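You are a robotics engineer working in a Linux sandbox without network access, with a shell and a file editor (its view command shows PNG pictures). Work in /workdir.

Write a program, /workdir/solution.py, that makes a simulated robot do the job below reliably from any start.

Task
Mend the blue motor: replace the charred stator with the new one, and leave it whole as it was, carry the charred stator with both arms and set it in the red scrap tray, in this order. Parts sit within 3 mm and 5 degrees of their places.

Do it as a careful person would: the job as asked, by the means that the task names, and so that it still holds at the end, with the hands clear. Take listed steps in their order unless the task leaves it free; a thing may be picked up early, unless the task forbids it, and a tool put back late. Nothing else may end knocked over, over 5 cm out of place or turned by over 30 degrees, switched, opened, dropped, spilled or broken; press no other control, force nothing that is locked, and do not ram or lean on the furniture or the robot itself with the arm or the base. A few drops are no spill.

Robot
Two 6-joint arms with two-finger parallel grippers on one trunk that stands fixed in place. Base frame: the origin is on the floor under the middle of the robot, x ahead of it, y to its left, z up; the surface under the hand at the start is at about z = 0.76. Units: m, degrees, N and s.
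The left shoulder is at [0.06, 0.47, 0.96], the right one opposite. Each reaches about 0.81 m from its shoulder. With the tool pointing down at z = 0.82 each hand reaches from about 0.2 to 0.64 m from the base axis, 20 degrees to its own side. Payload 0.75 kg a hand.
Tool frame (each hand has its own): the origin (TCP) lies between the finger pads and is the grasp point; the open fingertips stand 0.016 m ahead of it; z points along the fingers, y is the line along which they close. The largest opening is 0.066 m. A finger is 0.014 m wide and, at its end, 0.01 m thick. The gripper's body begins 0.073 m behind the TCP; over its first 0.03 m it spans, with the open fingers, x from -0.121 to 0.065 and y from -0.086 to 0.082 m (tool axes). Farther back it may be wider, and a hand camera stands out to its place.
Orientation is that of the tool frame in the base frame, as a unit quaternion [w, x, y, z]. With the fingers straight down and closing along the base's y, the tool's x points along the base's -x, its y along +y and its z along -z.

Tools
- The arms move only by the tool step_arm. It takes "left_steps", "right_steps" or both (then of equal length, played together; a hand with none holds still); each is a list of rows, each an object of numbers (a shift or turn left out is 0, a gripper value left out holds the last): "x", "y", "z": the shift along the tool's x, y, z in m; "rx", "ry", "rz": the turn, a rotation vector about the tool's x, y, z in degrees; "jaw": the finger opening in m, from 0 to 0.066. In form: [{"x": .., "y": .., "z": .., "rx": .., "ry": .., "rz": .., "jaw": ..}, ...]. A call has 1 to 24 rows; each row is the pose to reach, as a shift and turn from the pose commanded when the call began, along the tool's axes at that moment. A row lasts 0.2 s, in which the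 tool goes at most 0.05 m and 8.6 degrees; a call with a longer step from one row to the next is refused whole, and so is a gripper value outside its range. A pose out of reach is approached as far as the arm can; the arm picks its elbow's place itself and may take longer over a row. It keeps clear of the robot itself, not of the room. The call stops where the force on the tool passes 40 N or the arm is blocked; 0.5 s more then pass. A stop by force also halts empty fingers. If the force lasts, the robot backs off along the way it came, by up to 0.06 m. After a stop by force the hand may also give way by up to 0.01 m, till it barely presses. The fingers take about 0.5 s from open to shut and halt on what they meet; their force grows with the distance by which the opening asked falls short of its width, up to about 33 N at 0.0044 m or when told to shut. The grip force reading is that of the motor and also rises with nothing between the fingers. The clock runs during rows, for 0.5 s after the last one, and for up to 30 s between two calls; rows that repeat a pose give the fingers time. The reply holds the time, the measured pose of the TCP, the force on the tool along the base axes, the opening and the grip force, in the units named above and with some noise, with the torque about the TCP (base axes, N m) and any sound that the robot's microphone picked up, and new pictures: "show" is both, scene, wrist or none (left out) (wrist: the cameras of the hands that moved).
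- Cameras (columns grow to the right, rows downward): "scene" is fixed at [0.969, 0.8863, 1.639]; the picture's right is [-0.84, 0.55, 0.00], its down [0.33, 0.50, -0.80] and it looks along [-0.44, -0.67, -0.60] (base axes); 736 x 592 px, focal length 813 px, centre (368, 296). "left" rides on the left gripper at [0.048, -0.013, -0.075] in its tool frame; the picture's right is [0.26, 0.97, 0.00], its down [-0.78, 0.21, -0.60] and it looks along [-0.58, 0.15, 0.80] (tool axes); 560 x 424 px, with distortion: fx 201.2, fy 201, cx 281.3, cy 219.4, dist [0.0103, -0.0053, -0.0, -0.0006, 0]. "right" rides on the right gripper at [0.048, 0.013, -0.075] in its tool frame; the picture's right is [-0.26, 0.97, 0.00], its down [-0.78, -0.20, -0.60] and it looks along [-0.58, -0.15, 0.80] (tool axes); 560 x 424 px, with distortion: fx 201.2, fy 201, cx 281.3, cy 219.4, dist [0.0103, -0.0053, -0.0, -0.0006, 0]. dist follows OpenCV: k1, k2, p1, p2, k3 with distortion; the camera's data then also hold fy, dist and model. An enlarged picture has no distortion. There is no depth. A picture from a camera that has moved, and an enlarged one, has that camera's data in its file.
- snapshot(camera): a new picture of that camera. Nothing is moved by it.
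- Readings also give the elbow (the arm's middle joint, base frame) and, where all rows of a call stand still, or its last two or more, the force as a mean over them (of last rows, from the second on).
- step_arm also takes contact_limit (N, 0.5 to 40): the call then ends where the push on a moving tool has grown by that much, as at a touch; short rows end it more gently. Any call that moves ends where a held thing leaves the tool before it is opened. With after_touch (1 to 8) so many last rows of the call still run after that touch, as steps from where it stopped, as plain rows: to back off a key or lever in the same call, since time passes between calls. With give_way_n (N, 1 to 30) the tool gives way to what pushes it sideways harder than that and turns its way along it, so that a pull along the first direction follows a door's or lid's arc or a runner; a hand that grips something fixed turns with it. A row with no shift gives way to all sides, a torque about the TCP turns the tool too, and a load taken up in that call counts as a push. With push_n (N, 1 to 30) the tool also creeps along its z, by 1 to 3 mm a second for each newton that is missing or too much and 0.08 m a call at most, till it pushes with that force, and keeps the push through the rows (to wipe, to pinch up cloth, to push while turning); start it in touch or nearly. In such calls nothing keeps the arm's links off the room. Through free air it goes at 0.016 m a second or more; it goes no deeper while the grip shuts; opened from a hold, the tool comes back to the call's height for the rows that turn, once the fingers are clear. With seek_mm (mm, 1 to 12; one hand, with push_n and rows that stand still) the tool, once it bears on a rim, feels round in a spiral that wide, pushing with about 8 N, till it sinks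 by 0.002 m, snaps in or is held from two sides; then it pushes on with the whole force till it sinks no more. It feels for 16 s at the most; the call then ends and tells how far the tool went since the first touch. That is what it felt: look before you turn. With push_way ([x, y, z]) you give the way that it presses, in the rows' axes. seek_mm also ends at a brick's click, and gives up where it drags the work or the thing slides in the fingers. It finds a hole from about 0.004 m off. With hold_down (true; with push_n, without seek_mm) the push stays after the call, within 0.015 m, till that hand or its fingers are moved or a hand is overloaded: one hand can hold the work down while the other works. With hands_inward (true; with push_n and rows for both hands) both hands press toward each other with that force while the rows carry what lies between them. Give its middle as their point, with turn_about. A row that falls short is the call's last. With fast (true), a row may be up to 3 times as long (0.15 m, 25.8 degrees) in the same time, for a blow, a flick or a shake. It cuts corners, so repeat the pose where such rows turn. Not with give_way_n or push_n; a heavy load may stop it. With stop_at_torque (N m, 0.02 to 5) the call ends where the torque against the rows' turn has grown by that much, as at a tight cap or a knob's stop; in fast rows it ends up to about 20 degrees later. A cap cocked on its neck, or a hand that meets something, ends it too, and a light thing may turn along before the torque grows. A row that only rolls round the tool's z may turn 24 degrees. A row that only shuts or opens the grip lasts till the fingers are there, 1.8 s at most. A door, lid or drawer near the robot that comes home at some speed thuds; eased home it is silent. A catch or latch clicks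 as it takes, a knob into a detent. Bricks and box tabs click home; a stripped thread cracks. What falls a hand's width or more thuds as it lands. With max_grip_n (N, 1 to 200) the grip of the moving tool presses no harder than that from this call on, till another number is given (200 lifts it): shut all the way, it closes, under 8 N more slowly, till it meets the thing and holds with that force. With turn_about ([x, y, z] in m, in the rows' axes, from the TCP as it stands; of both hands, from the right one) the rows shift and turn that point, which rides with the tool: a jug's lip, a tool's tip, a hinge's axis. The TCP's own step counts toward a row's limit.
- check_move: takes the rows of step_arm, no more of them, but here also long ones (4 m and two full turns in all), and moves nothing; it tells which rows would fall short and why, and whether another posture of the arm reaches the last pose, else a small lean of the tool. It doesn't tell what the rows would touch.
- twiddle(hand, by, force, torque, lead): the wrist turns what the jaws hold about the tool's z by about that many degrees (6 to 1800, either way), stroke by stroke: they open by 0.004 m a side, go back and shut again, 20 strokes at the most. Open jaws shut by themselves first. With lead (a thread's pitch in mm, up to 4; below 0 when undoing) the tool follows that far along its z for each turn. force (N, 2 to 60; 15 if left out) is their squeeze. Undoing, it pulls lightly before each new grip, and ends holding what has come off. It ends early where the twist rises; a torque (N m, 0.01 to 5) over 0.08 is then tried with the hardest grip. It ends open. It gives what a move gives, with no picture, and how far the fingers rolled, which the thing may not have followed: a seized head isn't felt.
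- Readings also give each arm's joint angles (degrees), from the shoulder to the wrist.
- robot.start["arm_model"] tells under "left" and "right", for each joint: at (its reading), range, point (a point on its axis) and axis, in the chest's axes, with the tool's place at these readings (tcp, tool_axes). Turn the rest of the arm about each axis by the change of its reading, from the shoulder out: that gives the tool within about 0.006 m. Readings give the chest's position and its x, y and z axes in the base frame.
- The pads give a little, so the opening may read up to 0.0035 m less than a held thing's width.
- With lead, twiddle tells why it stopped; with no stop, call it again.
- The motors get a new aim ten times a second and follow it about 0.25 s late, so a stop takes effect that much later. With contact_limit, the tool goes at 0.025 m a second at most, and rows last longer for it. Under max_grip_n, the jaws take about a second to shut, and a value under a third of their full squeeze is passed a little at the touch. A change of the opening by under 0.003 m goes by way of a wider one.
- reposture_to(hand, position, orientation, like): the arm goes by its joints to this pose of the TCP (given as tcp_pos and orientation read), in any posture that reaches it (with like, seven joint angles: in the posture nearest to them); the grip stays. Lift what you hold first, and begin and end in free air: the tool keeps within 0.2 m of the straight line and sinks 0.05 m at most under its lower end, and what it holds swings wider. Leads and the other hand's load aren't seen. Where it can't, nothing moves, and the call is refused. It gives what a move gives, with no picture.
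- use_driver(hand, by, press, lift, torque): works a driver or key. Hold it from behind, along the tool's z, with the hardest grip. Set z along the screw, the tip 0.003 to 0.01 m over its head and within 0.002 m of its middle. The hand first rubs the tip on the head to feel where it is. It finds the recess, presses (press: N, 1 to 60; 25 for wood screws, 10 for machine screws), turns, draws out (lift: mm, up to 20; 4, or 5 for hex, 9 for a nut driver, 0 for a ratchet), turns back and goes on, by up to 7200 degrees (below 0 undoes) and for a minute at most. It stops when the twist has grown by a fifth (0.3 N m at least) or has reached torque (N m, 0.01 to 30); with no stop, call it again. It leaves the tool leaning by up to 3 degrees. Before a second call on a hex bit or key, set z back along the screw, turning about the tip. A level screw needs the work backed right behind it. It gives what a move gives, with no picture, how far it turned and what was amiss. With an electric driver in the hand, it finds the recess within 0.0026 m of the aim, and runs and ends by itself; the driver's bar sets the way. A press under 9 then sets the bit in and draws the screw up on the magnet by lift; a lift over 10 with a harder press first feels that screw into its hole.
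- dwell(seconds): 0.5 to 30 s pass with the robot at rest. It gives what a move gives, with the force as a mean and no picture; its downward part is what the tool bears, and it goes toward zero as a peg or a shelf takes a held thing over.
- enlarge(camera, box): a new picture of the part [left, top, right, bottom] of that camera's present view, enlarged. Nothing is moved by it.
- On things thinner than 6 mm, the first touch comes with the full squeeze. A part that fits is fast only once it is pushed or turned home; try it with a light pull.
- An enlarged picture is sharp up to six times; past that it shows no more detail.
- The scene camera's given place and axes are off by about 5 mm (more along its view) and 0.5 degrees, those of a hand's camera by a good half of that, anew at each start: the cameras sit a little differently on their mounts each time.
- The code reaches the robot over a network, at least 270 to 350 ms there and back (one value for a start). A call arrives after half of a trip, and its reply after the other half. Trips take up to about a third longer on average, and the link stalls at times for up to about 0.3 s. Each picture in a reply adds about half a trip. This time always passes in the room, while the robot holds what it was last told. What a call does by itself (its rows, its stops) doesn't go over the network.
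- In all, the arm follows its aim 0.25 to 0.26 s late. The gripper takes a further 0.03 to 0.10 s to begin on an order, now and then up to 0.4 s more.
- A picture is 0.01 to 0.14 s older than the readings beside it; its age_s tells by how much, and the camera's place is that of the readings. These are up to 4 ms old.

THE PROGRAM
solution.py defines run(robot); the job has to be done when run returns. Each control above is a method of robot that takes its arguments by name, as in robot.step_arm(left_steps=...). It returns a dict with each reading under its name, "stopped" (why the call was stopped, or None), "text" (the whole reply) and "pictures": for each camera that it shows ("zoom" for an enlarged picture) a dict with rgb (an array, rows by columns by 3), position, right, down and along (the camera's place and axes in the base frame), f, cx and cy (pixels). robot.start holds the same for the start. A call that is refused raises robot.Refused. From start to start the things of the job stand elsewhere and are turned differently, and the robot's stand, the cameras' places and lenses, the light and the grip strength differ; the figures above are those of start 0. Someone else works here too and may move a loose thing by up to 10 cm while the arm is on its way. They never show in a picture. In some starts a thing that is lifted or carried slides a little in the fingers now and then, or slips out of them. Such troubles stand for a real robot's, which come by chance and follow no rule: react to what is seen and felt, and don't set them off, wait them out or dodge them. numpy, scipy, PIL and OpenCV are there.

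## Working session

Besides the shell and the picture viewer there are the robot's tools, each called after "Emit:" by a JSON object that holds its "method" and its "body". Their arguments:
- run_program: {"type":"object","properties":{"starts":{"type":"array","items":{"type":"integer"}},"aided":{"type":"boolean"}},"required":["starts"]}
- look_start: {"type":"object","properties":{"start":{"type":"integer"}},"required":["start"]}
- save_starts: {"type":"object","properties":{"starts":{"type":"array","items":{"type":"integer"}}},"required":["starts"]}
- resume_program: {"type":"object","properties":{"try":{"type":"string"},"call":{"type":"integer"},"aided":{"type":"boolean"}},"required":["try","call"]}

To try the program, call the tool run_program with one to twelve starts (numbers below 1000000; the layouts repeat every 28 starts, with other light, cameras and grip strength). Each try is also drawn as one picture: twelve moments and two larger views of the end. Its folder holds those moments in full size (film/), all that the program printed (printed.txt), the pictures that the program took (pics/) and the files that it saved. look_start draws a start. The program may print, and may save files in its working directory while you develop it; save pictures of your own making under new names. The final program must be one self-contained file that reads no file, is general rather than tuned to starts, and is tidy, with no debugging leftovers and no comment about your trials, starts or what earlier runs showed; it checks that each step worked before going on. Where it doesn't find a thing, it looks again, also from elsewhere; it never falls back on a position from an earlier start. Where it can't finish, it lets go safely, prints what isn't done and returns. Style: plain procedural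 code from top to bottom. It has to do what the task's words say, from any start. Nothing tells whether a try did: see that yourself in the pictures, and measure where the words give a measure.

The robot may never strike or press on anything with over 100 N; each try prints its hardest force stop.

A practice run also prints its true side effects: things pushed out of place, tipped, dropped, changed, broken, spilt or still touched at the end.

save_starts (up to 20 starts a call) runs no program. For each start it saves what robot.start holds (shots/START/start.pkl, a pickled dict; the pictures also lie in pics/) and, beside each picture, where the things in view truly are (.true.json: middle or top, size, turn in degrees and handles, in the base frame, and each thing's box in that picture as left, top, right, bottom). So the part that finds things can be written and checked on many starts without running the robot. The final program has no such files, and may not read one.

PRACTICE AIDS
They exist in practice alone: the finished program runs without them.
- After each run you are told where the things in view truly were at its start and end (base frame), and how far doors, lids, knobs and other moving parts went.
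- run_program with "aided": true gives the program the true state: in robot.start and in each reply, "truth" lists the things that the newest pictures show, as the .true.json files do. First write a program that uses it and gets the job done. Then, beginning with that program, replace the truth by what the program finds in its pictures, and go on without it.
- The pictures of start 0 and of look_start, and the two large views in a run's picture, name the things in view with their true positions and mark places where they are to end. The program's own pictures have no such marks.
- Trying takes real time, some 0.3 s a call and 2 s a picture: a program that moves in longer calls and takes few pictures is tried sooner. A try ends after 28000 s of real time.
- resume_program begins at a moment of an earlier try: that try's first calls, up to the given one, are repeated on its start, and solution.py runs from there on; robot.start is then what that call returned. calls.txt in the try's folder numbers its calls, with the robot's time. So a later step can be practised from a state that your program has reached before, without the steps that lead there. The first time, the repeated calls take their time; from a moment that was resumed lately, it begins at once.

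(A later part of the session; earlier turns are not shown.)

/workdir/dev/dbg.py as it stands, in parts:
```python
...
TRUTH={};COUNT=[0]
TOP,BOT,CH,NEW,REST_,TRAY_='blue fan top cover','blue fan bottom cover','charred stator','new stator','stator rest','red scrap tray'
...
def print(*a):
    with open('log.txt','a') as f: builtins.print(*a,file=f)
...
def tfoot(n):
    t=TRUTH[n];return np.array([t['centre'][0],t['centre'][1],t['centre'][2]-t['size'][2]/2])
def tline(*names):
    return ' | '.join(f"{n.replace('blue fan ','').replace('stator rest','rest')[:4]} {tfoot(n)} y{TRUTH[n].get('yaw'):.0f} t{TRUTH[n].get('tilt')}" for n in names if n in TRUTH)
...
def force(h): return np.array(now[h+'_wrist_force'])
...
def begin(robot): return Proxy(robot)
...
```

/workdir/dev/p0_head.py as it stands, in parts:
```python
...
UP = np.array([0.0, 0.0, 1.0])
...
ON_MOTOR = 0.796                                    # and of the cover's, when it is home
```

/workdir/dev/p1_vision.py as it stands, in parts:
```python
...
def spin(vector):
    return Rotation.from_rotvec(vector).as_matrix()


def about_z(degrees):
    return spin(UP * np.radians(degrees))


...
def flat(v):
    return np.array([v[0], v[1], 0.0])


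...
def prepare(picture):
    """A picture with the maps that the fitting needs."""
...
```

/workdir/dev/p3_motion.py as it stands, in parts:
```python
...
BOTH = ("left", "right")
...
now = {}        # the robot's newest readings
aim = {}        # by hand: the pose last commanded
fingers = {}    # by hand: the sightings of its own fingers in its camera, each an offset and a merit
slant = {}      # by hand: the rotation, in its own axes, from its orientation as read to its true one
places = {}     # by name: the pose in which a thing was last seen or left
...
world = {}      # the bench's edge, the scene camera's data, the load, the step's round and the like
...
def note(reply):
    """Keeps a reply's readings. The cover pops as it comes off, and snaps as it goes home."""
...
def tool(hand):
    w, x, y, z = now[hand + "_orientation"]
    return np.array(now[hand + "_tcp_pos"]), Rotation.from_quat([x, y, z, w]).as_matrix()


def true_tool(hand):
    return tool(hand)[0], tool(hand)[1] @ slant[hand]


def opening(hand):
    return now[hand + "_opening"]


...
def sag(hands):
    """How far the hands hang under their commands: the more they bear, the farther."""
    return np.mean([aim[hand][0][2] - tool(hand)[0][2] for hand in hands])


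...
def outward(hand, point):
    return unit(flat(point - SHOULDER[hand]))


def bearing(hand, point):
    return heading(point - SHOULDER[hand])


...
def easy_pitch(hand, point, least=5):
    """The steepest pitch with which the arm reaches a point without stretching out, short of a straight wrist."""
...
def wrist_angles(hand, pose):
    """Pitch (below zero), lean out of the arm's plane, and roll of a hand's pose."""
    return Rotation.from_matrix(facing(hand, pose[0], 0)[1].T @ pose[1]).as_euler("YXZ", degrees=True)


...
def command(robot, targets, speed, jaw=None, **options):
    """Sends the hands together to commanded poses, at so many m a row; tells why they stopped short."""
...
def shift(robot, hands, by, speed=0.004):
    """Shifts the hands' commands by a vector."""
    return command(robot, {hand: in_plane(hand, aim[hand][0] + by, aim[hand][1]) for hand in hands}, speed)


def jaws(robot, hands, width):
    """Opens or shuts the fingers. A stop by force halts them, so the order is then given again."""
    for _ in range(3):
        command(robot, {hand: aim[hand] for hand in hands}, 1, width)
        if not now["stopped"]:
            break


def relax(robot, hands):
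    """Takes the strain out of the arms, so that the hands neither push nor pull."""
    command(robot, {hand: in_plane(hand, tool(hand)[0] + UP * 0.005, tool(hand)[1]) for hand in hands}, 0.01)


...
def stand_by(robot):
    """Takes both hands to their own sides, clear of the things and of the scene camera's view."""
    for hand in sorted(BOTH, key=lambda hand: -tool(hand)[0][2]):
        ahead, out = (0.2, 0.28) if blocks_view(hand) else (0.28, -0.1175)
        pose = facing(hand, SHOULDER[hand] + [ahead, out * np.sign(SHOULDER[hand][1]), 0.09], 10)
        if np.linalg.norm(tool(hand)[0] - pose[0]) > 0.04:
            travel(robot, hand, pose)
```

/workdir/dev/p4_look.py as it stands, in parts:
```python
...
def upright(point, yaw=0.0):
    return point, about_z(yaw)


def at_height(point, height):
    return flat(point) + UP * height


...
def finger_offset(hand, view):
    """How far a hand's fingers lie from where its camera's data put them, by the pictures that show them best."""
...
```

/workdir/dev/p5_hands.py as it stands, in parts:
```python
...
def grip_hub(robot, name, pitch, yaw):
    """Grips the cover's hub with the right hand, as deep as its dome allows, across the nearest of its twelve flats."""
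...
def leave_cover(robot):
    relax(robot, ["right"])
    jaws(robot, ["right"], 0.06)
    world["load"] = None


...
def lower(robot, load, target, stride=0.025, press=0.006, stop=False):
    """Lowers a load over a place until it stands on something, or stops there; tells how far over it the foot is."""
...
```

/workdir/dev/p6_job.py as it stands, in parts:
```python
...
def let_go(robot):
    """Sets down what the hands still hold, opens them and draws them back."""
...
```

```bash
cd /workdir; ls runs/066_start612/pics | tr '\n' ' '; echo; sed -n 60,130p runs/066_start616/calls.txt | tr '\n' ';'; echo; grep -n "#D" dev/p3_motion.py dev/p6_job.py dev/p5_hands.py | cut -c1-230; cat dev/mk.sh dev/e0.py dev/lg.sh; cat dev/pops.py | head -40
```

```text
000_left.json 000_left.png 000_right.json 000_right.png 000_scene.json 000_scene.png 003_scene.json 003_scene.png 004_zoom.json 004_zoom.png 009_left.json 009_left.png 010_right.json 010_right.png 013_left.json 013_left.png 014_right.json 014_right.png 020_zoom.json 020_zoom.png 021_zoom.json 021_zoom.png 023_scene.json 023_scene.png 024_scene.json 024_scene.png 025_zoom.json 025_zoom.png 028_left.json 028_left.png 031_left.json 031_left.png 045_zoom.json 045_zoom.png 046_zoom.json 046_zoom.png 050_left.json 050_left.png 052_left.json 052_left.png 054_left.json 054_left.png 073_zoom.json 073_zoom.png 074_scene.json 074_scene.png 075_zoom.json 075_zoom.png 079_right.json 079_right.png 081_right.json 081_right.png 084_right.json 084_right.png 093_zoom.json 093_zoom.png 119_zoom.json 119_zoom.png 122_right.json 122_right.png 125_zoom.json 125_zoom.png 126_zoom.json 126_zoom.png 127_zoom.json 127_zoom.png 130_right.json 130_right.png 133_right.json 133_right.png 135_right.json 135_right.png 142_zoom.json 142_zoom.png 169_zoom.json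 169_zoom.png 172_right.json 172_right.png 174_right.json 174_right.png 177_right.json 177_right.png 183_zoom.json 183_zoom.png 207_zoom.json 207_zoom.png 210_right.json 210_right.png 212_right.json 212_right.png 214_right.json 214_right.png 221_zoom.json 221_zoom.png 242_zoom.json 242_zoom.png 245_right.json 245_right.png 247_right.json 247_right.png 249_right.json 249_right.png 256_zoom.json 256_zoom.png 278_zoom.json 278_zoom.png 282_right.json 282_right.png 284_right.json 284_right.png 286_right.json 286_right.png 292_zoom.json 292_zoom.png 314_zoom.json 314_zoom.png 317_right.json 317_right.png 319_right.json 319_right.png 321_right.json 321_right.png 327_zoom.json 327_zoom.png 
60 92.7 s step_arm;61 94.1 s step_arm;62 95.3 s step_arm;63 96.5 s step_arm;64 97.7 s step_arm;65 98.9 s step_arm;66 100.1 s step_arm;67 101.3 s step_arm;68 102.5 s step_arm;69 103.7 s step_arm;70 104.9 s step_arm;71 106.2 s step_arm;72 107.3 s step_arm;73 108.5 s step_arm;74 109.8 s step_arm;75 111.2 s step_arm;76 112.2 s step_arm;77 113.8 s step_arm;78 116.2 s step_arm;79 117.6 s step_arm;80 119.1 s reposture_to;81 119.4 s enlarge;82 120.7 s snapshot;83 121.7 s enlarge;84 124.7 s reposture_to;85 126.2 s step_arm;86 126.5 s snapshot;87 129.1 s step_arm;88 129.4 s snapshot;89 131.8 s step_arm;90 132.1 s snapshot;91 134.2 s step_arm;92 135.2 s step_arm;93 136.2 s step_arm;94 137.4 s step_arm;95 138.6 s step_arm;96 139.8 s step_arm;97 141.1 s step_arm;98 142.8 s step_arm;99 143.0 s enlarge;100 146.3 s step_arm;101 148.1 s step_arm;102 149.3 s step_arm;103 150.3 s step_arm;104 151.5 s step_arm;105 152.7 s step_arm;106 153.9 s step_arm;107 155.1 s step_arm;108 156.3 s step_arm;109 157.6 s step_arm;110 158.8 s step_arm;111 159.9 s step_arm;112 161.1 s step_arm;113 162.3 s step_arm;114 163.6 s step_arm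;115 165.2 s step_arm;116 166.4 s step_arm;117 168.9 s step_arm;118 170.7 s step_arm;119 172.5 s reposture_to;120 172.8 s enlarge;121 175.1 s reposture_to;122 176.1 s step_arm;123 176.4 s snapshot;124 179.1 s step_arm;125 179.4 s snapshot;126 181.7 s step_arm;127 182.0 s snapshot;128 184.1 s step_arm;129 185.3 s step_arm;130 186.6 s step_arm;
dev/p3_motion.py:26:    log_reply(reply)  #D
dev/p3_motion.py:192:        print("   REFUSED reposture")  #D
dev/p6_job.py:52:    print("offset", world["offset"], "edge", world["edge"], [seen[h][0] for h in BOTH])  #D
dev/p6_job.py:83:        log_glide(load)  #D
dev/p6_job.py:105:    print("rescue", pitch)  #D
dev/p6_job.py:147:    mark("pop")  #D
dev/p6_job.py:155:    mark("gripped")  #D
dev/p6_job.py:174:        log_glide(load)  #D
dev/p6_job.py:188:    print("draw near", start, target)  #D
dev/p6_job.py:203:    mark("gripped")  #D
dev/p6_job.py:210:    mark("over")  #D
dev/p6_job.py:223:    print("holes", holes, clear); tr(NEW, BOT)  #D
dev/p6_job.py:231:    print("twist", -leads, clear)  #D
dev/p6_job.py:279:        log_found("cover", cover); print("   hub", carried(load))  #D
dev/p6_job.py:305:    mark("cover gripped")  #D
dev/p6_job.py:310:    mark("cover over")  #D
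dev/p6_job.py:317:        print("left over", round(carried(load)[2] - ON_MOTOR, 3))  #D
dev/p6_job.py:454:            mark(step.__name__)  #D
dev/p6_job.py:465:    robot = begin(robot)  #D
dev/p6_job.py:484:    mark("end")  #D
dev/p5_hands.py:39:        print("   ADOPT", foot, places[name][0])  #D
dev/p5_hands.py:42:    for hand in grips: rep(hand, "at shaft", shaft_pose(hand, seen[hand], *grips[hand])[0])  #D
dev/p5_hands.py:60:        rep(hand, "down")  #D
dev/p5_hands.py:119:    rep(hand, "hub", now["right_gripper_force"])  #D
dev/p5_hands.py:131:        rep(hand, "slide", goal)  #D
dev/p5_hands.py:153:    rep(hand, "tray")  #D
dev/p5_hands.py:205:        print("slid", slid)  #D
dev/p5_hands.py:209:        print("uneven", round(uneven, 3))  #D
dev/p5_hands.py:224:    rep(hand, "regrip")  #D
dev/p5_hands.py:240:    log_glide(load)  #D
#!/bin/bash
cd /workdir/dev; cat p[0-9]_*.py dbg.py "$@" > ../solution.py; python3 -m py_compile ../solution.py

#!/bin/bash
# lg.sh RUN FROM [TO] [WIDTH]: a trimmed piece of a log
sed -n "/$2/,${3:-\$}p" /workdir/runs/$1/log.txt | sed -E 's/^(== [a-z_ ]+call [0-9]+ t=[0-9.]+).*/\1/; s/ +/ /g; s/\[ /[/g; s/ \]/]/g; s/([\[ -])0\./\1./g' | cut -c1-${4:-200}
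import re,glob,sys
rows=[]
for pre in sys.argv[1:]:
  for r in sorted(glob.glob(f'/workdir/runs/{pre}*')):
    L=open(r+'/log.txt').read().split('\n');out=[];grip=None
    i=0
    while i<len(L):
        l=L[i]
        if l.startswith('hub r'): hub=l
        if l.startswith('== pop'):
            g=float(hub.split()[-1]);grip=grip or g;pitch=re.search(r'a=\[\s*(-?\d+)',hub)[1];z=re.search(r'p=\[\s*\S+\s+\S+\s+([\d.]+)',hub)[1];o=re.search(r'o=([\d.]+)',hub)[1]
            F=[];j=i+1;res='?'
            while j<len(L):
                if 'heard: pop' in L[j]: res='POP';break
                if 'Trouble' in L[j] or 'STOP' in L[j]: res='slip';break
                m=re.search(r'\[\s*\S+\s+\S+\s+([\d.]+)\s*\] r F\[\s*(-?\d+)\s+(-?\d+)\s+(-?\d+)\] lag\[\s*(-?\d+)\s+(-?\d+)\s+(-?\d+)',L[j])
                if m: F.append((int(m[4]),int(m[7]),round(float(m[1])*1000-796)))
                j+=1
            out.append(f"{res}(p{pitch} o{float(o)*1000:.1f} F,lag,dz={F[-1] if F else ''})")
        i+=1
    if grip: rows.append((grip,r[14:],out))
for g,r,o in sorted(rows): print(g,r,*o)
```

View /workdir/runs/066_start616/film.png

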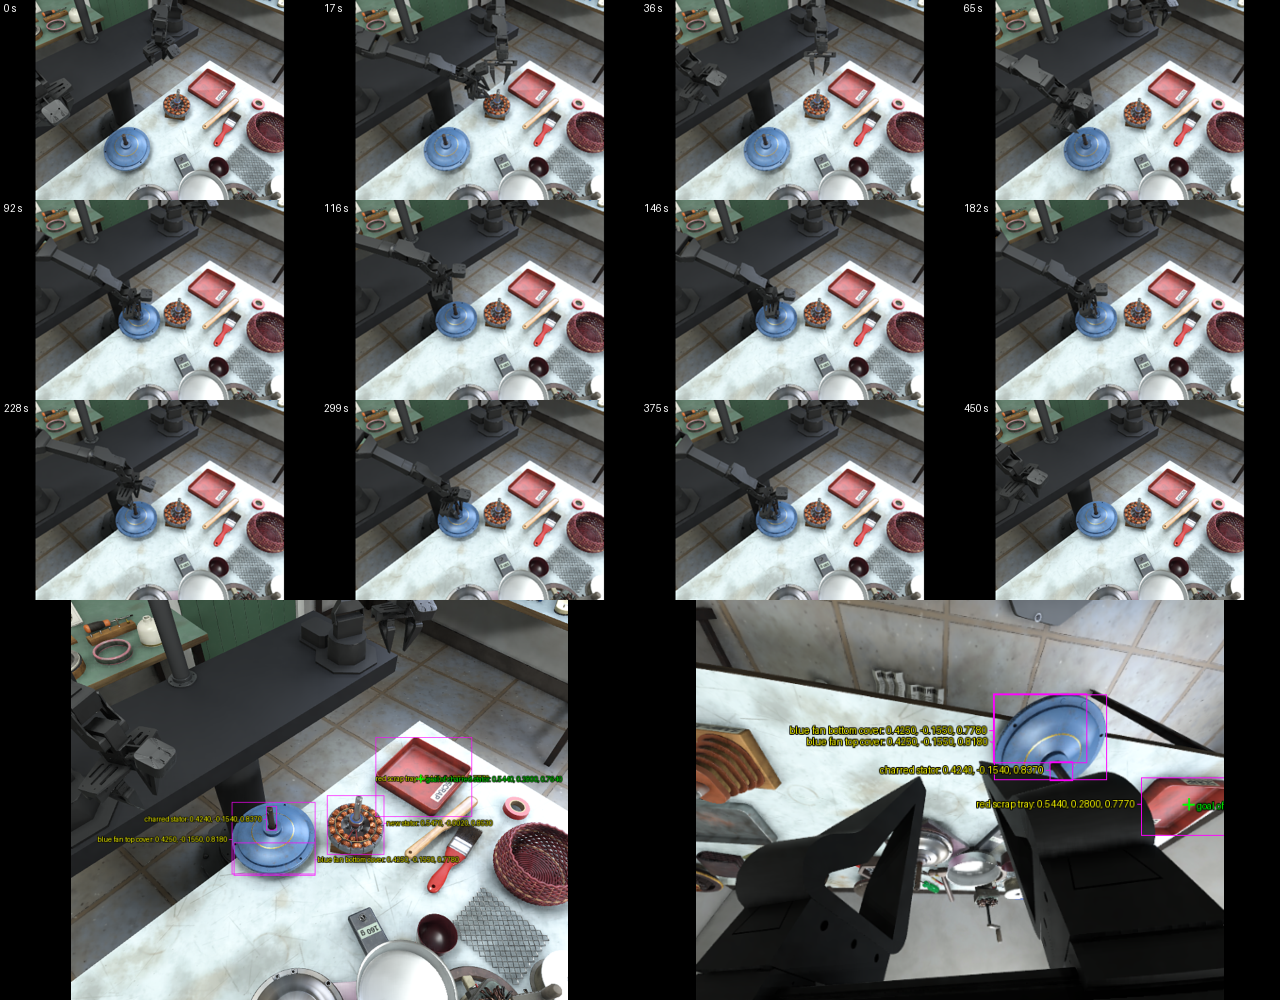

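View /workdir/runs/066_start612/film.png

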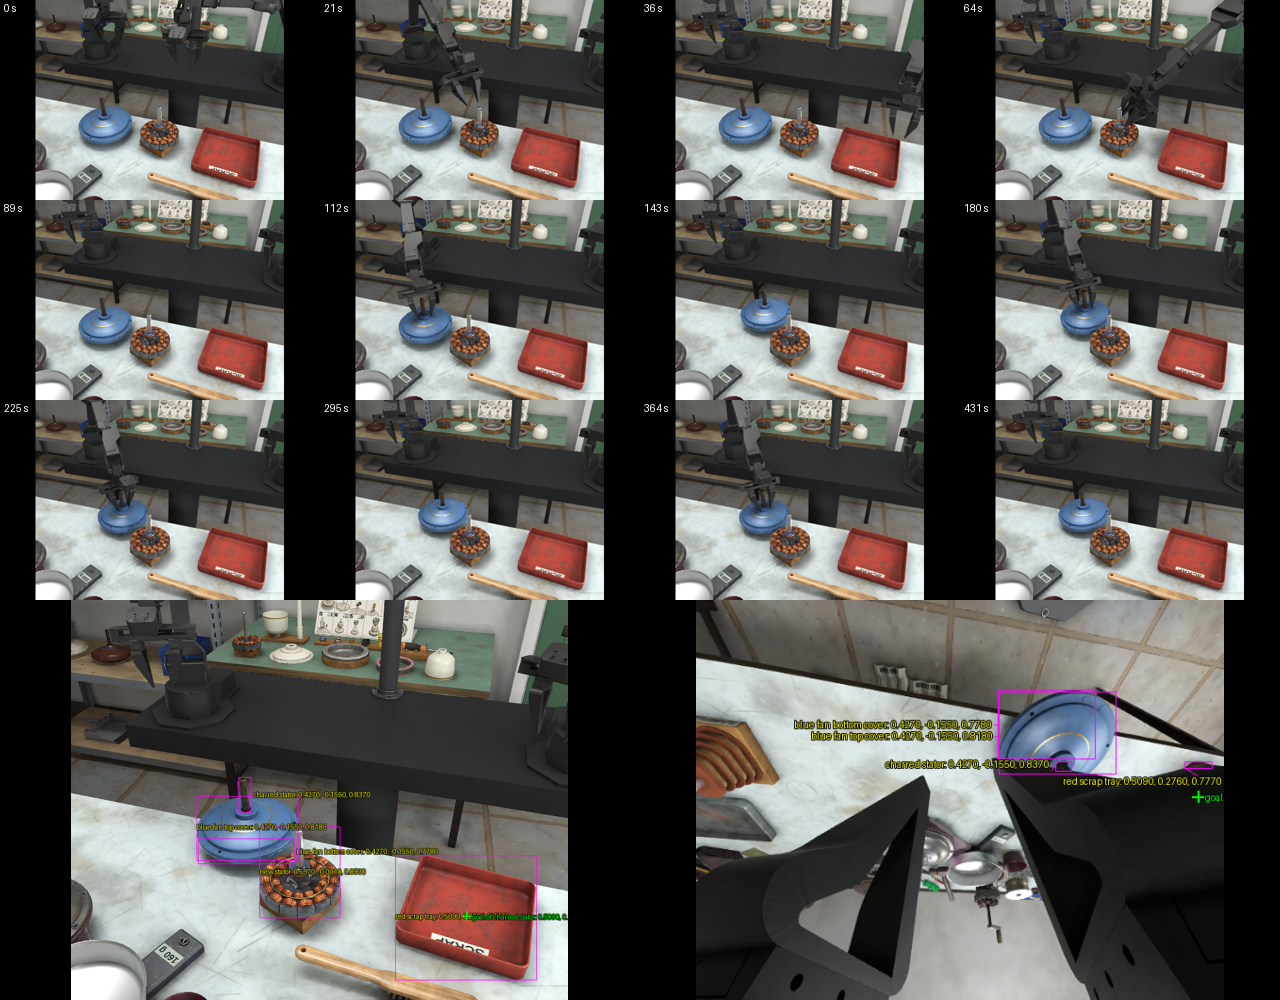

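```bash
cd /workdir; dev/mk.sh e0.py; python3 dev/pops.py 05 06 2>&1 | tail -90 | cut -c1-260; cat dev/dbg.py
```

```text
Traceback (most recent call last):
  File "/workdir/dev/pops.py", line 5, in <module>
    L=open(r+'/log.txt').read().split('\n');out=[];grip=None
      ~~~~^^^^^^^^^^^^^^
FileNotFoundError: [Errno 2] No such file or directory: '/workdir/runs/055_start201/log.txt'
# ---- development only
np.set_printoptions(precision=4,suppress=True,linewidth=200)
TRUTH={};COUNT=[0]
TOP,BOT,CH,NEW,REST_,TRAY_='blue fan top cover','blue fan bottom cover','charred stator','new stator','stator rest','red scrap tray'
NAMES={'motor':TOP,'cover':TOP,'housing':BOT,'charred stator':CH,'new stator':NEW,'rest':REST_,'tray':TRAY_}
import builtins,pickle,base64
def print(*a):
    with open('log.txt','a') as f: builtins.print(*a,file=f)
def log_reply(r):
    for t in r.get('truth') or []: TRUTH[t['name']]=t
    if r.get('stopped'): print('   STOP',r['time'],r['stopped'][:200])
    for l in r.get('text','').split('\n'):
        if l and not re.match(r'(time|left_|right_|chest|left joints|right joints|picture|truth|stops so|stopped in)',l): r.get('time') and print('   TEXT',r['time'],l[:200])
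def tfoot(n):
    t=TRUTH[n];return np.array([t['centre'][0],t['centre'][1],t['centre'][2]-t['size'][2]/2])
def tline(*names):
    return ' | '.join(f"{n.replace('blue fan ','').replace('stator rest','rest')[:4]} {tfoot(n)} y{TRUTH[n].get('yaw'):.0f} t{TRUTH[n].get('tilt')}" for n in names if n in TRUTH)
def tr(*names): print('     T',tline(*names))
def force(h): return np.array(now[h+'_wrist_force'])
def rep(h,tag='',*more):
    p,R=true_tool(h)
    print(f"{tag} {h[0]} t={now['time']} p={p} a={wrist_angles(h,(p,R)).round().astype(int)} F={force(h).round().astype(int)} o={opening(h)} lag={((aim[h][0]-p)*1000).round().astype(int)} w={now[h+'_joint angles'][5]:.0f}",*more)
def log_glide(load):
    print(f"  g {CALLS[0]} {carried(load)}",*[f"{h[0]} F{force(h).round().astype(int)} lag{((aim[h][0]-tool(h)[0])*1000).round().astype(int)} o{opening(h)*1000:.1f}" for h in load['hands']],'T',tline(NAMES[load['name']],BOT))
def log_found(name,pose):
    print('   FOUND',name,pose[0],f'y{yaw_of(pose):.1f} t{lean_of(pose):.1f}','T',tline(NAMES[name.replace('gripped ','')]))
def shape_name(shape): return next((k for k,v in dict(motor=MOTOR,cover=COVER,housing=HOUSING,stator=STATOR,seated=SEATED,rest=REST,tray=TRAY).items() if v is shape),'fingers')
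def show(view,items,tag='',*info):
    if tag=='fingers': return
    tag=('hand ' if 'dist' in view else 'scene ')+tag
    COUNT[0]+=1;scale=1.15 if view['rgb'].shape[1]<600 else 0.88
    im=cv2.resize(view['rgb'][...,::-1],None,fx=scale,fy=scale,interpolation=cv2.INTER_CUBIC)
    for k,(shape,pose) in enumerate(items):
        pts=outline(view,shape,pose)[0]
        for u in (project(view,placed(pose,pts))+0.5)*scale-0.5: cv2.circle(im,tuple(int(round(x*8)) for x in u),8,[(0,255,0),(0,255,255),(255,0,255),(255,255,0)][k%4],-1,cv2.LINE_AA,3)
    txt=f"{COUNT[0]} c{CALLS[0]} {tag} "+' '.join(f'{x:.2f}' for x in info)
    cv2.putText(im,txt,(3,im.shape[0]-8),0,0.55,(0,0,0),3);cv2.putText(im,txt,(3,im.shape[0]-8),0,0.55,(0,255,255),1)
    cv2.imwrite(f'v{COUNT[0]:03d}.jpg',im,[1,88])
    print('   V',txt,*[f'{p[0]} lean {np.degrees(p[1][:2,2]).round(1)}' for s,p in items])
RESUME=None;CALLS=[0]
class Proxy:
    def __init__(s,robot,n=0): s.robot=robot;s.n=n;s.start=robot.start;s.Refused=robot.Refused
    def __getattr__(s,name):
        def f(**kw):
            blob=pickle.dumps(dict(places=places,homes=homes,aim=aim,fingers=fingers,slant=slant,world={k:v for k,v in world.items() if k!='view'},TRUTH=TRUTH,COUNT=COUNT[0]))
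            with open('states.pkl','ab') as o: pickle.dump((s.n,blob),o)
            s.n+=1;CALLS[0]=s.n
            return getattr(s.robot,name)(**kw)
        return f
def mark(tag): print(f'== {tag} call {CALLS[0]} t={now["time"]}',tline(TOP,BOT,CH,NEW,REST_,TRAY_))
def resume(robot):
    n,blob=RESUME;st=pickle.loads(base64.b64decode(blob))
    aim.update(st['aim']);fingers.update(st.get('fingers') or {h:[m if isinstance(m,tuple) else (m,0.8)] for h,m in st['mount'].items()});slant.update(st['slant']);TRUTH.update(st['TRUTH']);COUNT[0]=st['COUNT'];world.update(dict(loose=True,round=0),**st['world']);places.update(st.get('places',{}));homes.update(st.get('homes',{}));CALLS[0]=n;note(robot.start)
    return Proxy(robot,n)
def begin(robot): return Proxy(robot)
def job_from(robot,name):
    robot=resume(robot);names=[s.__name__ for s,_ in JOB]
    for step,_ in JOB[names.index(name):]:
        if not see_through(robot,step): print('FAILED');return
    mark('end')
```

Emit:
{"method": "run_program", "body": {"starts": [612,616], "aided": true}}

```text
start 612: the program ran to its end; ended at 838 s after 493 calls; force stops 0; side effects: none; picture: runs/067_start612/film.png
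truly, at the start (base frame, m): blue fan bottom cover middle [0.503, -0.196, 0.778], turned -97.0 degrees; new stator middle [0.511, 0.019, 0.853], turned -111.0 degrees; blue fan top cover middle [0.503, -0.196, 0.818], turned -97.0 degrees; charred stator middle [0.503, -0.196, 0.837], turned -97.0 degrees; scrap top [0.51, 0.254, 0.764], turned -94.0 degrees; stator rest middle [0.511, 0.019, 0.775], turned -111.0 degrees; red scrap tray middle [0.51, 0.254, 0.777], turned -94.0 degrees; wire brush middle [0.685, 0.17, 0.78], turned 87.0 degrees
truly, at the end (base frame, m): blue fan bottom cover middle [0.512, -0.204, 0.778], turned -97.0 degrees; new stator middle [0.512, -0.204, 0.837], turned -97.0 degrees; blue fan top cover middle [0.512, -0.204, 0.818], turned -97.0 degrees; charred stator middle [0.493, 0.225, 0.836], turned -75.0 degrees; scrap top [0.508, 0.25, 0.764], turned -95.0 degrees; red scrap tray middle [0.508, 0.25, 0.777], turned -95.0 degrees
truly, parts that move: tare key slides from 0 (shut) to 2 (open) mm: -0 at the start, -0 to -0 on the way, -0 at the end; turn counter turns from 0 (shut) to 360 (open) degrees: 0 at the start, 0 to 0 on the way, 0 at the end; combination pliers handle turns from 0 (shut) to 32 (open) degrees: 0 at the start, 0 to 0 on the way, 0 at the end

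start 616: the program ran to its end; ended at 835 s after 479 calls; force stops 0; side effects: none; picture: runs/067_start616/film.png
truly, at the start (base frame, m): blue fan bottom cover middle [0.511, -0.281, 0.778], turned -90.0 degrees; new stator middle [0.509, 0.032, 0.853], turned -55.0 degrees; blue fan top cover middle [0.511, -0.281, 0.818], turned -90.0 degrees; charred stator middle [0.511, -0.281, 0.837], turned -90.0 degrees; scrap top [0.544, 0.28, 0.764], turned -85.0 degrees; stator rest middle [0.509, 0.032, 0.775], turned -55.0 degrees; red scrap tray middle [0.544, 0.28, 0.777], turned -85.0 degrees; wire brush middle [0.685, 0.17, 0.78], turned 87.0 degrees; grey fan top cover middle [0.758, -0.378, 0.833], turned 130.0 degrees; grey fan stator middle [0.758, -0.378, 0.853], turned 130.0 degrees
truly, at the end (base frame, m): blue fan bottom cover middle [0.514, -0.28, 0.778], turned -91.0 degrees; new stator middle [0.513, -0.28, 0.837], turned -91.0 degrees; blue fan top cover middle [0.514, -0.28, 0.818], turned -92.0 degrees; charred stator middle [0.533, 0.252, 0.836], turned -64.0 degrees; scrap top [0.538, 0.273, 0.764], turned -86.0 degrees; red scrap tray middle [0.538, 0.273, 0.777], turned -86.0 degrees
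truly, parts that move: tare key slides from 0 (shut) to 2 (open) mm: -0 at the start, -0 to -0 on the way, -0 at the end; turn counter turns from 0 (shut) to 360 (open) degrees: 0 at the start, 0 to 0 on the way, 0 at the end
```

```bash
cd /workdir; python3 dev/pops.py 056 062 063 064 067 2>&1 | cut -c1-420
```

```text
19.9 067_start616 slip(p-22 o42.5 F,lag,dz=(-18, 38, 7)) POP(p-12 o42.2 F,lag,dz=(-16, 30, 0))
20.8 063_start464 POP(p-23 o42.4 F,lag,dz=(-19, 49, 1))
20.9 062_start473 POP(p-23 o42.4 F,lag,dz=(-18, 34, 1))
21.0 064_start421 slip(p-23 o42.3 F,lag,dz=(-20, 43, 7)) POP(p-11 o42.5 F,lag,dz=(-16, 29, 1))
21.3 063_start401 POP(p-23 o42.3 F,lag,dz=(-20, 45, 0))
22.0 064_start458 POP(p-23 o41.9 F,lag,dz=(-18, 44, 1))
22.9 067_start612 POP(p-24 o42.7 F,lag,dz=(-21, 40, 0))
24.1 064_start443 POP(p-23 o42.7 F,lag,dz=(-23, 49, 1))
25.8 062_start492 POP(p-32 o43.3 F,lag,dz=(-19, 59, 2))
26.0 062_start312 POP(p-24 o42.2 F,lag,dz=(-21, 40, 0))
26.1 063_start492 POP(p-24 o42.2 F,lag,dz=(-18, 45, 0)) POP(p-23 o42.2 F,lag,dz=(-18, 44, 1))
27.9 062_start124 POP(p-22 o43.0 F,lag,dz=(-20, 39, 1))
28.1 056_start309 POP(p-23 o42.4 F,lag,dz=(-18, 35, 0))
28.9 064_start425 POP(p-23 o42.7 F,lag,dz=(-19, 44, 1))
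29.7 064_start427 POP(p-24 o42.3 F,lag,dz=(-20, 40, 0))
30.1 064_start441 POP(p-22 o42.5 F,lag,dz=(-19, 44, 1))
30.4 064_start470 POP(p-23 o42.6 F,lag,dz=(-20, 39, 1))
30.9 062_start128 POP(p-24 o42.2 F,lag,dz=(-20, 50, 0))
31.5 056_start322 POP(p-23 o42.9 F,lag,dz=(-20, 44, 1))
31.6 063_start403 POP(p-21 o42.4 F,lag,dz=(-19, 39, 1))
32.0 063_start410 POP(p-24 o42.3 F,lag,dz=(-21, 39, 1))
32.6 062_start471 POP(p-23 o42.8 F,lag,dz=(-18, 39, 1))
32.6 063_start408 POP(p-24 o42.2 F,lag,dz=(-17, 45, 0)) POP(p-23 o42.1 F,lag,dz=(-17, 45, 0))
32.7 056_start316 POP(p-24 o42.6 F,lag,dz=(-20, 44, 1))
32.7 056_start323 POP(p-23 o42.2 F,lag,dz=(-20, 45, 0))
32.8 056_start324 POP(p-23 o42.5 F,lag,dz=(-18, 45, 0))
32.8 062_start449 POP(p-23 o42.5 F,lag,dz=(-21, 39, 1))
32.8 063_start402 POP(p-23 o42.1 F,lag,dz=(-20, 44, 1))
32.8 063_start405 POP(p-24 o42.4 F,lag,dz=(-22, 39, 1))
32.8 064_start426 POP(p-23 o42.2 F,lag,dz=(-20, 39, 1))
32.9 056_start320 POP(p-23 o42.7 F,lag,dz=(-21, 40, 0))
32.9 063_start409 POP(p-22 o42.5 F,lag,dz=(-19, 44, 1))
32.9 063_start436 POP(p-23 o42.3 F,lag,dz=(-18, 45, 0))
32.9 064_start420 POP(p-22 o42.0 F,lag,dz=(-21, 39, 1))
32.9 064_start424 POP(p-24 o42.2 F,lag,dz=(-18, 35, 0))
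33.0 056_start311 POP(p-23 o42.6 F,lag,dz=(-20, 39, 1))
33.0 056_start325 POP(p-23 o42.2 F,lag,dz=(-19, 44, 1))
33.0 056_start327 POP(p-22 o42.3 F,lag,dz=(-18, 40, 0))
33.0 062_start120 ?(p-24 o42.3 F,lag,dz=(24, -19, -1))
33.0 064_start422 POP(p-23 o42.4 F,lag,dz=(-18, 34, 1))
33.0 064_start423 POP(p-25 o42.6 F,lag,dz=(-21, 39, 1))
33.1 063_start414 POP(p-23 o42.5 F,lag,dz=(-20, 39, 1))
33.2 056_start318 POP(p-23 o42.3 F,lag,dz=(-20, 44, 1))
33.2 063_start413 POP(p-22 o42.6 F,lag,dz=(-19, 44, 1))
33.4 056_start314 POP(p-23 o42.4 F,lag,dz=(-20, 39, 1))
```

```bash
cd /workdir; dev/lg.sh 067_start616 "== open_motor" "== take_out" 190 | grep -v "^ V" | head -90; cat dev/res.py; cat dev/e22.py | head -40
```

```text
import sys,pickle,base64
run,n=sys.argv[1],int(sys.argv[2]);f=open(f'/workdir/runs/{run}/states.pkl','rb');S={}
while True:
    try: k,b=pickle.load(f);S[k]=b
    except EOFError: break
open('/workdir/solution.py','a').write(f'\nRESUME=({n},{base64.b64encode(S[n])!r})\n')
def run(robot):
    robot=resume(robot);tries=[0]
    def trial(robot):
        tries[0]+=1
        if tries[0]>2: return True
        find(robot,'housing',BENCH);stator=find_stator(robot,'new stator')
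        load=take_stator(robot,'new stator','left');homes.setdefault('rest',stator)
        shift(robot,['right'],UP*0.025);mark('gripped')
        if 'rest' not in places:
            draw_near(robot,load);places['rest']=at_height(carried(load),BENCH),stator[1]
        hoist(robot,load,0.808)
        if tries[0]==1: raise RuntimeError('test')
        p=places['rest'][0]+[-0.003,-0.028,0]
        glide(robot,load,flat(p-carried(load)));lower(robot,load,at_height(p,0.79));leave_shaft(robot,BOTH)
    see_through(robot,trial)
    for step in (put_in_new,turn_new,close_motor): print('RESULT',see_through(robot,step))
    mark('end')sed: -e expression #1, char 17: unexpected ','
```

```bash
cd /workdir; for s in 612 616; do echo $s; awk '{printf "%s:%s:%s ", $1,$2,substr($4,1,4)}' runs/066_start$s/calls.txt | cut -c1-4200 | tr ' ' '\n' | grep -n -v step | tr '\n' ' ' | sed -E 's/[0-9]+:([0-9]+):[0-9.]+:/\1 /g'; echo; done; sed -n 72,100p dev/p6_job.py; sed -n 134,160p dev/p6_job.py
```

```text
612
1 repo 2 repo 3 snap 4 enla 5 repo 6 repo 8 snap 9 snap 11 snap 12 snap 14 repo 16 repo 17 enla 18 enla 19 snap 20 snap 21 enla 22 repo 24 snap 26 snap 36 repo 37 enla 38 enla 39 repo 41 snap 43 snap 45 snap 59 repo 60 enla 61 snap 62 enla 63 repo 65 snap 67 snap 69 snap 77 enla 97 repo 98 enla 99 repo 101 snap 102 repo 103 enla 104 enla 105 enla 106 repo 108 snap 110 snap 112 snap 118 enla 141 repo 142 enla 143 repo 145 snap 147 snap 149 snap 155 enla 175 repo 176 enla 177 repo 179 snap 181 snap 183 snap 189 enla 207 repo 208 enla 209 repo 211 snap 213 snap 215 snap 221 enla 241 repo 242 enla 243 repo 245 snap 247 snap 249 snap 255 enla 274 repo 275 enla 276 repo 278 snap 280 snap 282 snap 288 enla 293:29 
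616
1 repo 3 repo 4 snap 5 enla 6 repo 7 repo 9 snap 10 snap 12 snap 13 snap 15 repo 17 repo 18 enla 19 enla 20 snap 21 snap 22 enla 23 enla 24 repo 26 snap 28 snap 30 snap 39 repo 40 enla 41 snap 42 enla 43 repo 45 snap 47 snap 49 snap 55 enla 80 repo 81 enla 82 snap 83 enla 84 repo 86 snap 88 snap 90 snap 99 enla 119 repo 120 enla 121 repo 123 snap 125 snap 127 snap 132 enla 155 repo 156 enla 157 repo 159 snap 161 snap 163 snap 168 enla 186 repo 187 enla 188 repo 190 snap 192 snap 194 snap 205 enla 222 repo 223 enla 224 repo 226 snap 228 snap 230 snap 236 enla 255 repo 256 enla 257 repo 259 snap 261 snap 263 snap 268 enla 286 repo 287 enla 288 repo 290 snap 292 snap 
    slide(robot, "left", flat(spot("rest") - stator[0]))
    leave_shaft(robot, ["left"])
    places["new stator"] = spot("rest", ON_REST), stator[1]


def pull_cover(robot, load, stator):
    """Pulls straight up until the cover pops off, and then draws it off the stator's shaft."""
    seat = carried(load)
    while carried(load)[2] < ON_MOTOR + 0.014 and not world["loose"]:
        seat = carried(load)
        require(sag(["right"]) < 0.06 and not shift(robot, ["right"], UP * 0.005), "the cover doesn't come off")
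        log_glide(load)  #D
    require(world["loose"] or opening("right") > load["width"], "the fingers slid off the cover's hub")
    world["loose"] = True
    turn = places.pop("motor")[1]
    for name, height in (("housing", BENCH), (stator, IN_MOTOR), ("cover", ON_MOTOR)):
        places[name] = at_height(seat, height), turn
    load["name"] = "cover"
    for height in (0.03, 0.06, 0.1, 0.135):
        glide(robot, load, 0.6 * flat(seat - carried(load)) + UP * (ON_MOTOR + height - carried(load)[2]), 0.005)


def park_cover(robot, load):
    hoist(robot, load, ON_MOTOR + 0.13)
    carry(robot, load, spot("cover", ON_MOTOR + 0.135), 0.01, 0.3, 0.01)
    glide(robot, load, spot("cover", BENCH + 0.04) - carried(load), 0.01)
    lower(robot, load, spot("cover"))
    leave_cover(robot)

    cover = find_cover(robot, "charred stator")
    if cover and lies_firm(cover) and gap(cover[0], spot("cover")) < 0.07:
        find(robot, "housing", BENCH)
        return True
    if cover:
        return rescue_cover(robot)
    motor = find(robot, "motor", ON_MOTOR)
    target = spot("motor", ON_MOTOR) + 0.5 * flat(places["new stator"][0] - spot("rest")) + [0.002, 0.005, 0]
    pitch = max(easy_pitch("right", motor[0] + UP * 0.05), easy_pitch("right", target + UP * 0.19))
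    load = take_cover(robot, "motor", max(pitch, 10 if world["round"] % 2 else 22), bearing("right", target))
    homes.setdefault("motor", places["motor"])
    relax(robot, ["right"])
    slide(robot, "right", flat(target - carried(load)))
    mark("pop")  #D
    pull_cover(robot, load, "charred stator")
    park_cover(robot, load)


def shift_charred(robot, target, upper, clearance):
    """Carries the charred stator with both hands from where it was just found to a place."""
    load = take_stator(robot, "charred stator", upper)
    mark("gripped")  #D
    hoist(robot, load, clearance)
    carry(robot, load, at_height(target, clearance))
    lower(robot, load, target)
    leave_shaft(robot, BOTH)
```

```bash
cd /workdir; dev/lg.sh 067_start616 "== open_motor" "/== take_out/" 210 | grep -v "^ V" | head -75
```

```text
== open_motor call 40 t=59.3
 FOUND motor [.5069 -.2796 .796] y-90.5 t0.2 T top [.511 -.281 .796] y-90 t0
 fingers right .0659 [-4.2 -6.6 6.7] .86
 fingers right .0659 [-4. -5.9 7.6] 1.0
 fingers right .0659 [-4. -6.6 7.2] .85
down r t=74.8 p=[.5112 -.2797 .8425] a=[-20 -8 -20] F=[0 0 3] o=0.056 lag=[2 2 2] w=36
down r t=76.0 p=[.5129 -.2784 .8424] a=[-21 -8 -20] F=[-4 -3 13] o=0.0564 lag=[-1 2 -4] w=35
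down r t=77.2 p=[.5142 -.2774 .8422] a=[-21 -8 -20] F=[-3 -3 20] o=0.0568 lag=[-4 0 -10] w=34
hub r t=78.9 p=[.5135 -.2741 .8426] a=[-22 -8 -19] F=[-2 -1 19] o=0.0425 lag=[-4 -3 -10] w=34 19.9
 FOUND gripped motor [.5075 -.2791 .796] y-90.5 t0.2 T top [.512 -.281 .796] y-90 t0
slide r t=91.4 p=[.4481 -.1555 .8439] a=[-22 -1 -3] F=[-2 -7 3] o=0.0425 lag=[-9 17 4] w=33 [.4391 -.1388 .8429]
slide r t=93.0 p=[.4447 -.147 .8439] a=[-23 -2 -4] F=[-1 -9 6] o=0.0425 lag=[-12 20 4] w=32 [.4391 -.1388 .8429]
slide r t=94.2 p=[.4398 -.1402 .8439] a=[-23 -2 -4] F=[-1 -9 4] o=0.0425 lag=[-11 19 4] w=32 [.4391 -.1388 .8429]
== pop call 61 t=95.6
 g 62 [.4329 -.1441 .797] r F[2 4 1] lag[1 -1 9] o42.5 T top [.437 -.146 .796] y-89 t0 | bott [.437 -.146 .76] y-89 t0
 g 63 [.4321 -.145 .7973] r F[4 4 -4] lag[2 0 14] o42.5 T top [.437 -.147 .796] y-88 t0 | bott [.437 -.147 .76] y-88 t0
 g 64 [.4301 -.1463 .7972] r F[6 8 -7] lag[4 1 19] o42.5 T top [.435 -.148 .796] y-88 t0 | bott [.435 -.148 .76] y-88 t0
 g 65 [.4284 -.1481 .7972] r F[4 5 -10] lag[5 3 24] o42.5 T top [.433 -.15 .796] y-88 t0 | bott [.433 -.15 .76] y-88 t0
 g 66 [.426 -.1503 .7974] r F[4 4 -13] lag[8 5 29] o42.5 T top [.43 -.152 .796] y-88 t0 | bott [.43 -.152 .76] y-88 t0
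 g 67 [.4242 -.1522 .7978] r F[5 5 -16] lag[10 7 33] o42.7 T top [.428 -.154 .796] y-87 t0 | bott [.428 -.154 .76] y-87 t0
 g 68 [.4232 -.1534 .8004] r F[4 4 -18] lag[11 8 36] o42.7 T top [.428 -.154 .796] y-87 t0 | bott [.428 -.154 .76] y-87 t0
 g 69 [.4226 -.1541 .8032] r F[2 3 -18] lag[11 9 38] o42.7 T top [.427 -.155 .796] y-87 t0 | bott [.427 -.155 .76] y-87 t0
 STOP 107.1 stopped in row 2 (right hand): the held thing left the tool; the commanded pose is now the measured one
Trouble: the cover doesn't come off
== open_motor call 73 t=112.5
 FOUND motor [.423 -.1539 .796] y-87.0 t0.2 T top [.427 -.155 .796] y-87 t0
 fingers right .0657 [-4.3 -6.4 6.2] .7
 fingers right .0657 [-4.2 -6.9 6.5] .85
 fingers right .0657 [-4. -6.5 6.7] .86
down r t=136.5 p=[.4305 -.1521 .8446] a=[-10 -1 -7] F=[5 4 1] o=0.0559 lag=[2 2 10] w=49
down r t=137.7 p=[.4308 -.1515 .8434] a=[-11 -1 -7] F=[2 2 3] o=0.0559 lag=[1 1 5] w=48
down r t=138.9 p=[.4308 -.1515 .8431] a=[-11 -1 -7] F=[2 1 12] o=0.0556 lag=[-1 1 -1] w=48
down r t=140.1 p=[.431 -.1512 .8431] a=[-12 -1 -7] F=[-2 -2 17] o=0.0561 lag=[-2 0 -7] w=47
hub r t=141.8 p=[.43 -.1489 .8436] a=[-12 -1 -7] F=[-3 0 17] o=0.0422 lag=[-1 -2 -7] w=47 20.5
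 FOUND gripped motor [.423 -.1535 .796] y-87.0 t0.3 T top [.427 -.155 .796] y-87 t0
slide r t=147.4 p=[.4337 -.1459 .8434] a=[-10 -1 -7] F=[-12 -10 6] o=0.0422 lag=[7 7 5] w=50 [.4401 -.1392 .8437]
slide r t=148.6 p=[.4379 -.1421 .8435] a=[-11 -1 -6] F=[-11 -10 6] o=0.0422 lag=[7 8 5] w=49 [.4401 -.1392 .8437]
slide r t=149.6 p=[.4406 -.1392 .8434] a=[-12 -1 -7] F=[-11 -10 8] o=0.0422 lag=[6 7 5] w=48 [.4401 -.1392 .8437]
== pop call 101 t=150.6
 g 102 [.4336 -.1436 .7959] r F[3 4 -2] lag[0 0 10] o42.2 T top [.438 -.145 .796] y-87 t0 | bott [.438 -.145 .76] y-87 t0
 g 103 [.4324 -.1444 .7961] r F[8 7 -5] lag[1 1 15] o42.2 T top [.437 -.145 .796] y-86 t0 | bott [.437 -.145 .76] y-86 t0
 g 104 [.4303 -.1464 .7959] r F[8 7 -8] lag[3 3 20] o42.2 T top [.435 -.147 .796] y-86 t0 | bott [.435 -.147 .76] y-86 t0
 g 105 [.4278 -.1483 .7959] r F[5 4 -11] lag[6 5 25] o42.2 T top [.433 -.149 .796] y-86 t0 | bott [.433 -.149 .76] y-86 t0
 g 106 [.4257 -.1504 .7962] r F[2 1 -16] lag[8 7 30] o42.2 T top [.43 -.151 .796] y-86 t0 | bott [.43 -.151 .76] y-86 t0
 TEXT 157.9 heard: pop
 g 107 [.4257 -.1503 .803] r F[0 0 -9] lag[8 7 28] o42.2 T top [.43 -.151 .803] y-86 t0 | bott [.43 -.152 .76] y-86 t0
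 g 108 [.4278 -.1492 .8295] r F[5 4 -7] lag[6 5 24] o42.2 T top [.433 -.15 .829] y-87 t2 | bott [.43 -.152 .76] y-86 t0
 g 109 [.4266 -.1495 .8543] r F[-1 1 -8] lag[6 5 26] o42.2 T top [.431 -.15 .854] y-86 t2 | bott [.43 -.152 .76] y-86 t0
 g 110 [.4278 -.1493 .8954] r F[2 1 -8] lag[4 4 27] o42.2 T top [.432 -.149 .895] y-86 t2 | bott [.43 -.152 .76] y-86 t0
 g 111 [.4286 -.1482 .9305] r F[1 0 -8] lag[2 2 27] o42.2 T top [.432 -.148 .93] y-86 t1 | bott [.43 -.152 .76] y-86 t0
 g 113 [.4948 -.3797 .9415] r F[2 0 -5] lag[1 2 17] o42.2 T top [.5 -.377 .942] y-86 t4 | bott [.43 -.152 .76] y-86 t0
 g 114 [.4928 -.3809 .8132] r F[1 0 1] lag[2 3 4] o42.2 T top [.499 -.381 .813] y-86 t4 | bott [.43 -.152 .76] y-86 t0
 g 115 [.4916 -.3788 .7861] r F[-4 -2 -1] lag[4 2 6] o42.2 T top [.498 -.379 .783] y-87 t3 | bott [.43 -.152 .76] y-86 t0
 g 116 [.4953 -.3781 .7657] r F[3 0 2] lag[2 0 3] o42.2 T top [.501 -.379 .762] y-87 t1 | bott [.43 -.152 .76] y-86 t0
 g 117 [.4954 -.3787 .7628] r F[-5 0 6] lag[1 -1 0] o42.2 T top [.501 -.38 .76] y-87 t0 | bott [.43 -.152 .76] y-86 t0
 g 118 [.4957 -.379 .7606] r F[-7 -1 14] lag[0 -1 -4] o42.4 T top [.501 -.38 .76] y-87 t0 | bott [.43 -.152 .76] y-86 t0
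 g 119 [.496 -.3789 .7594] r F[-7 0 19] lag[-2 -2 -9] o42.7 T top [.501 -.38 .76] y-87 t0 | bott [.43 -.152 .76] y-86 t0
== open_motor call 121 t=189.7
 FOUND cover [.495 -.3777 .76] y-86.5 t0.1 T top [.5 -.38 .76] y-87 t0
 FOUND housing [.4256 -.1509 .76] y-86.0 t0.1 T bott [.43 -.152 .76] y-86 t0
== take_out_charred call 125 t=194.3
```

```bash
cd /workdir; cat > dev/e30.py <<'P'
def setup(robot):
    robot=begin(robot);start=robot.start;resumed='left' not in (start.get('pictures') or {})
    if resumed:
        pics={}
        for c in ('scene','left','right'): r=robot.snapshot(camera=c);pics.update(r['pictures'])
        start=dict(r,pictures=pics)
    scene=start['pictures']['scene']
    world.update(camera={key: scene[key] for key in ("position","right","down","along","f","cx","cy")},corner=np.array(scene["rgb"].shape[1::-1]),offset=np.zeros(3),load=None,loose=False,round=0)
    world["by hand"]=False;note(start)
    for hand in BOTH:
        slant[hand],aim[hand],fingers[hand]=np.eye(3),tool(hand),[(np.zeros(3),0.75)]
        finger_offset(hand,prepare(start["pictures"][hand]))
    stand_by(robot)
    return robot,resumed
def true_motor():
    return upright(at_height(tfoot(TOP),ON_MOTOR),TRUTH[TOP]['yaw'])
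def pull_once(robot,mode):
    h='right';p0,R0=tool(h);out=outward(h,p0);trace=[]
    def rec(): trace.append(f"{force(h)[2]:.0f}/{sag([h])*1000:.0f}/{(tool(h)[0][2]-p0[2])*1000:.1f}")
    def over(): return world['loose'] or now['stopped'] or tool(h)[0][2]-p0[2]>0.0045 or sag([h])>0.062
    if mode=='fast':
        shift(robot,[h],UP*0.012);rec();shift(robot,[h],UP*(0.058-sag([h])),0.025);rec()
    elif mode=='jerk':
        shift(robot,[h],UP*0.012);rec();command(robot,{h:(aim[h][0]+UP*(0.062-sag([h])),aim[h][1])},0.1,fast=True);rec()
    else:
        k=0;base=aim[h][1]
        if mode!='slow': shift(robot,[h],UP*0.012,0.012);rec()
        while not over():
            k+=1;s=(-1)**k;turn=base;by=UP*0.005
            if mode=='twist': turn=about_z(7*s)@base
            if mode=='rock': turn=spin(out*np.radians(6*s))@base
            if mode=='out': by=by+out*0.0022
            command(robot,{h:(aim[h][0]+by,turn)},0.004);rec()
        if mode in('twist','rock') and not now['stopped']: command(robot,{h:(aim[h][0],base)},0.004)
    return p0,R0,trace
def variant(robot,pitch,mode,grips):
    h='right';places['motor']=true_motor();m=places['motor']
    command(robot,{h:aim[h]},1,max_grip_n=grips[0])
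    grip_hub(robot,'motor',max(pitch,easy_pitch(h,m[0]+UP*0.05,0)),bearing(h,m[0]))
    pose=aim[h];base=tool(h)[0];m0=tfoot(BOT)
    for g in grips:
        if g!=grips[0]:
            d=flat(tfoot(BOT)-m0)
            command(robot,{h:(pose[0]+d+UP*0.024,pose[1])},0.012,0.056,max_grip_n=g)
            command(robot,{h:(pose[0]+d,pose[1])},0.008);jaws(robot,[h],0)
        gf=now['right_gripper_force'];o=opening(h);a=wrist_angles(h,true_tool(h)).round();z=tool(h)[0][2]-base[2]
        relax(robot,[h]);p0,R0,trace=pull_once(robot,mode)
        print(f"RES p{pitch} {mode} g{g} gf{gf} o{o*1000:.1f} a{a} z{z*1000:.1f}",'POP' if world['loose'] else 'slip',*trace[-5:],tline(TOP),f"t={now['time']}")
        if world['loose']:
            load=dict(name='cover',hands=[h],upper=h,offset=p0-at_height(p0,ON_MOTOR),width=-1,turn=true_tool(h)[1]);places['cover']=m
            seat=at_height(p0+tfoot(BOT)-m0-flat(p0-base),ON_MOTOR)
            command(robot,{h:aim[h]},1,max_grip_n=200)
            lower(robot,load,seat,0.012,0.016);del places['cover']
            if world['loose']: print('NO SNAP',tline(TOP,BOT))
            break
        if gf<g-2: break
    leave_cover(robot)
def run(robot):
    robot,resumed=setup(robot)
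    V=[(22,'slow'),(6,'slow'),(22,'fast'),(6,'fast'),(40,'fast'),(12,'jerk'),(12,'twist'),(12,'rock'),(12,'out')]
    if resumed: plan=[(p,m,[200]) for p,m in V[:4]+V[5:6]]
    else:
        order=np.random.default_rng(int(abs(now['left_tcp_pos'][1])*1e4)).permutation(len(V))
        plan=[V[i]+([14,16.5,19,21.5,24],) for i in order]
    for p,m,g in plan:
        if now['time']>560 and not resumed: break
        try: variant(robot,p,m,g)
        except (RuntimeError,robot.Refused) as e:
            print('ERR',p,m,e);let_go(robot);slant.update(right=np.eye(3))
        if world['loose'] and tfoot(TOP)[2]>0.7975: break
P
dev/mk.sh e30.py
```

```text
(no output)
```

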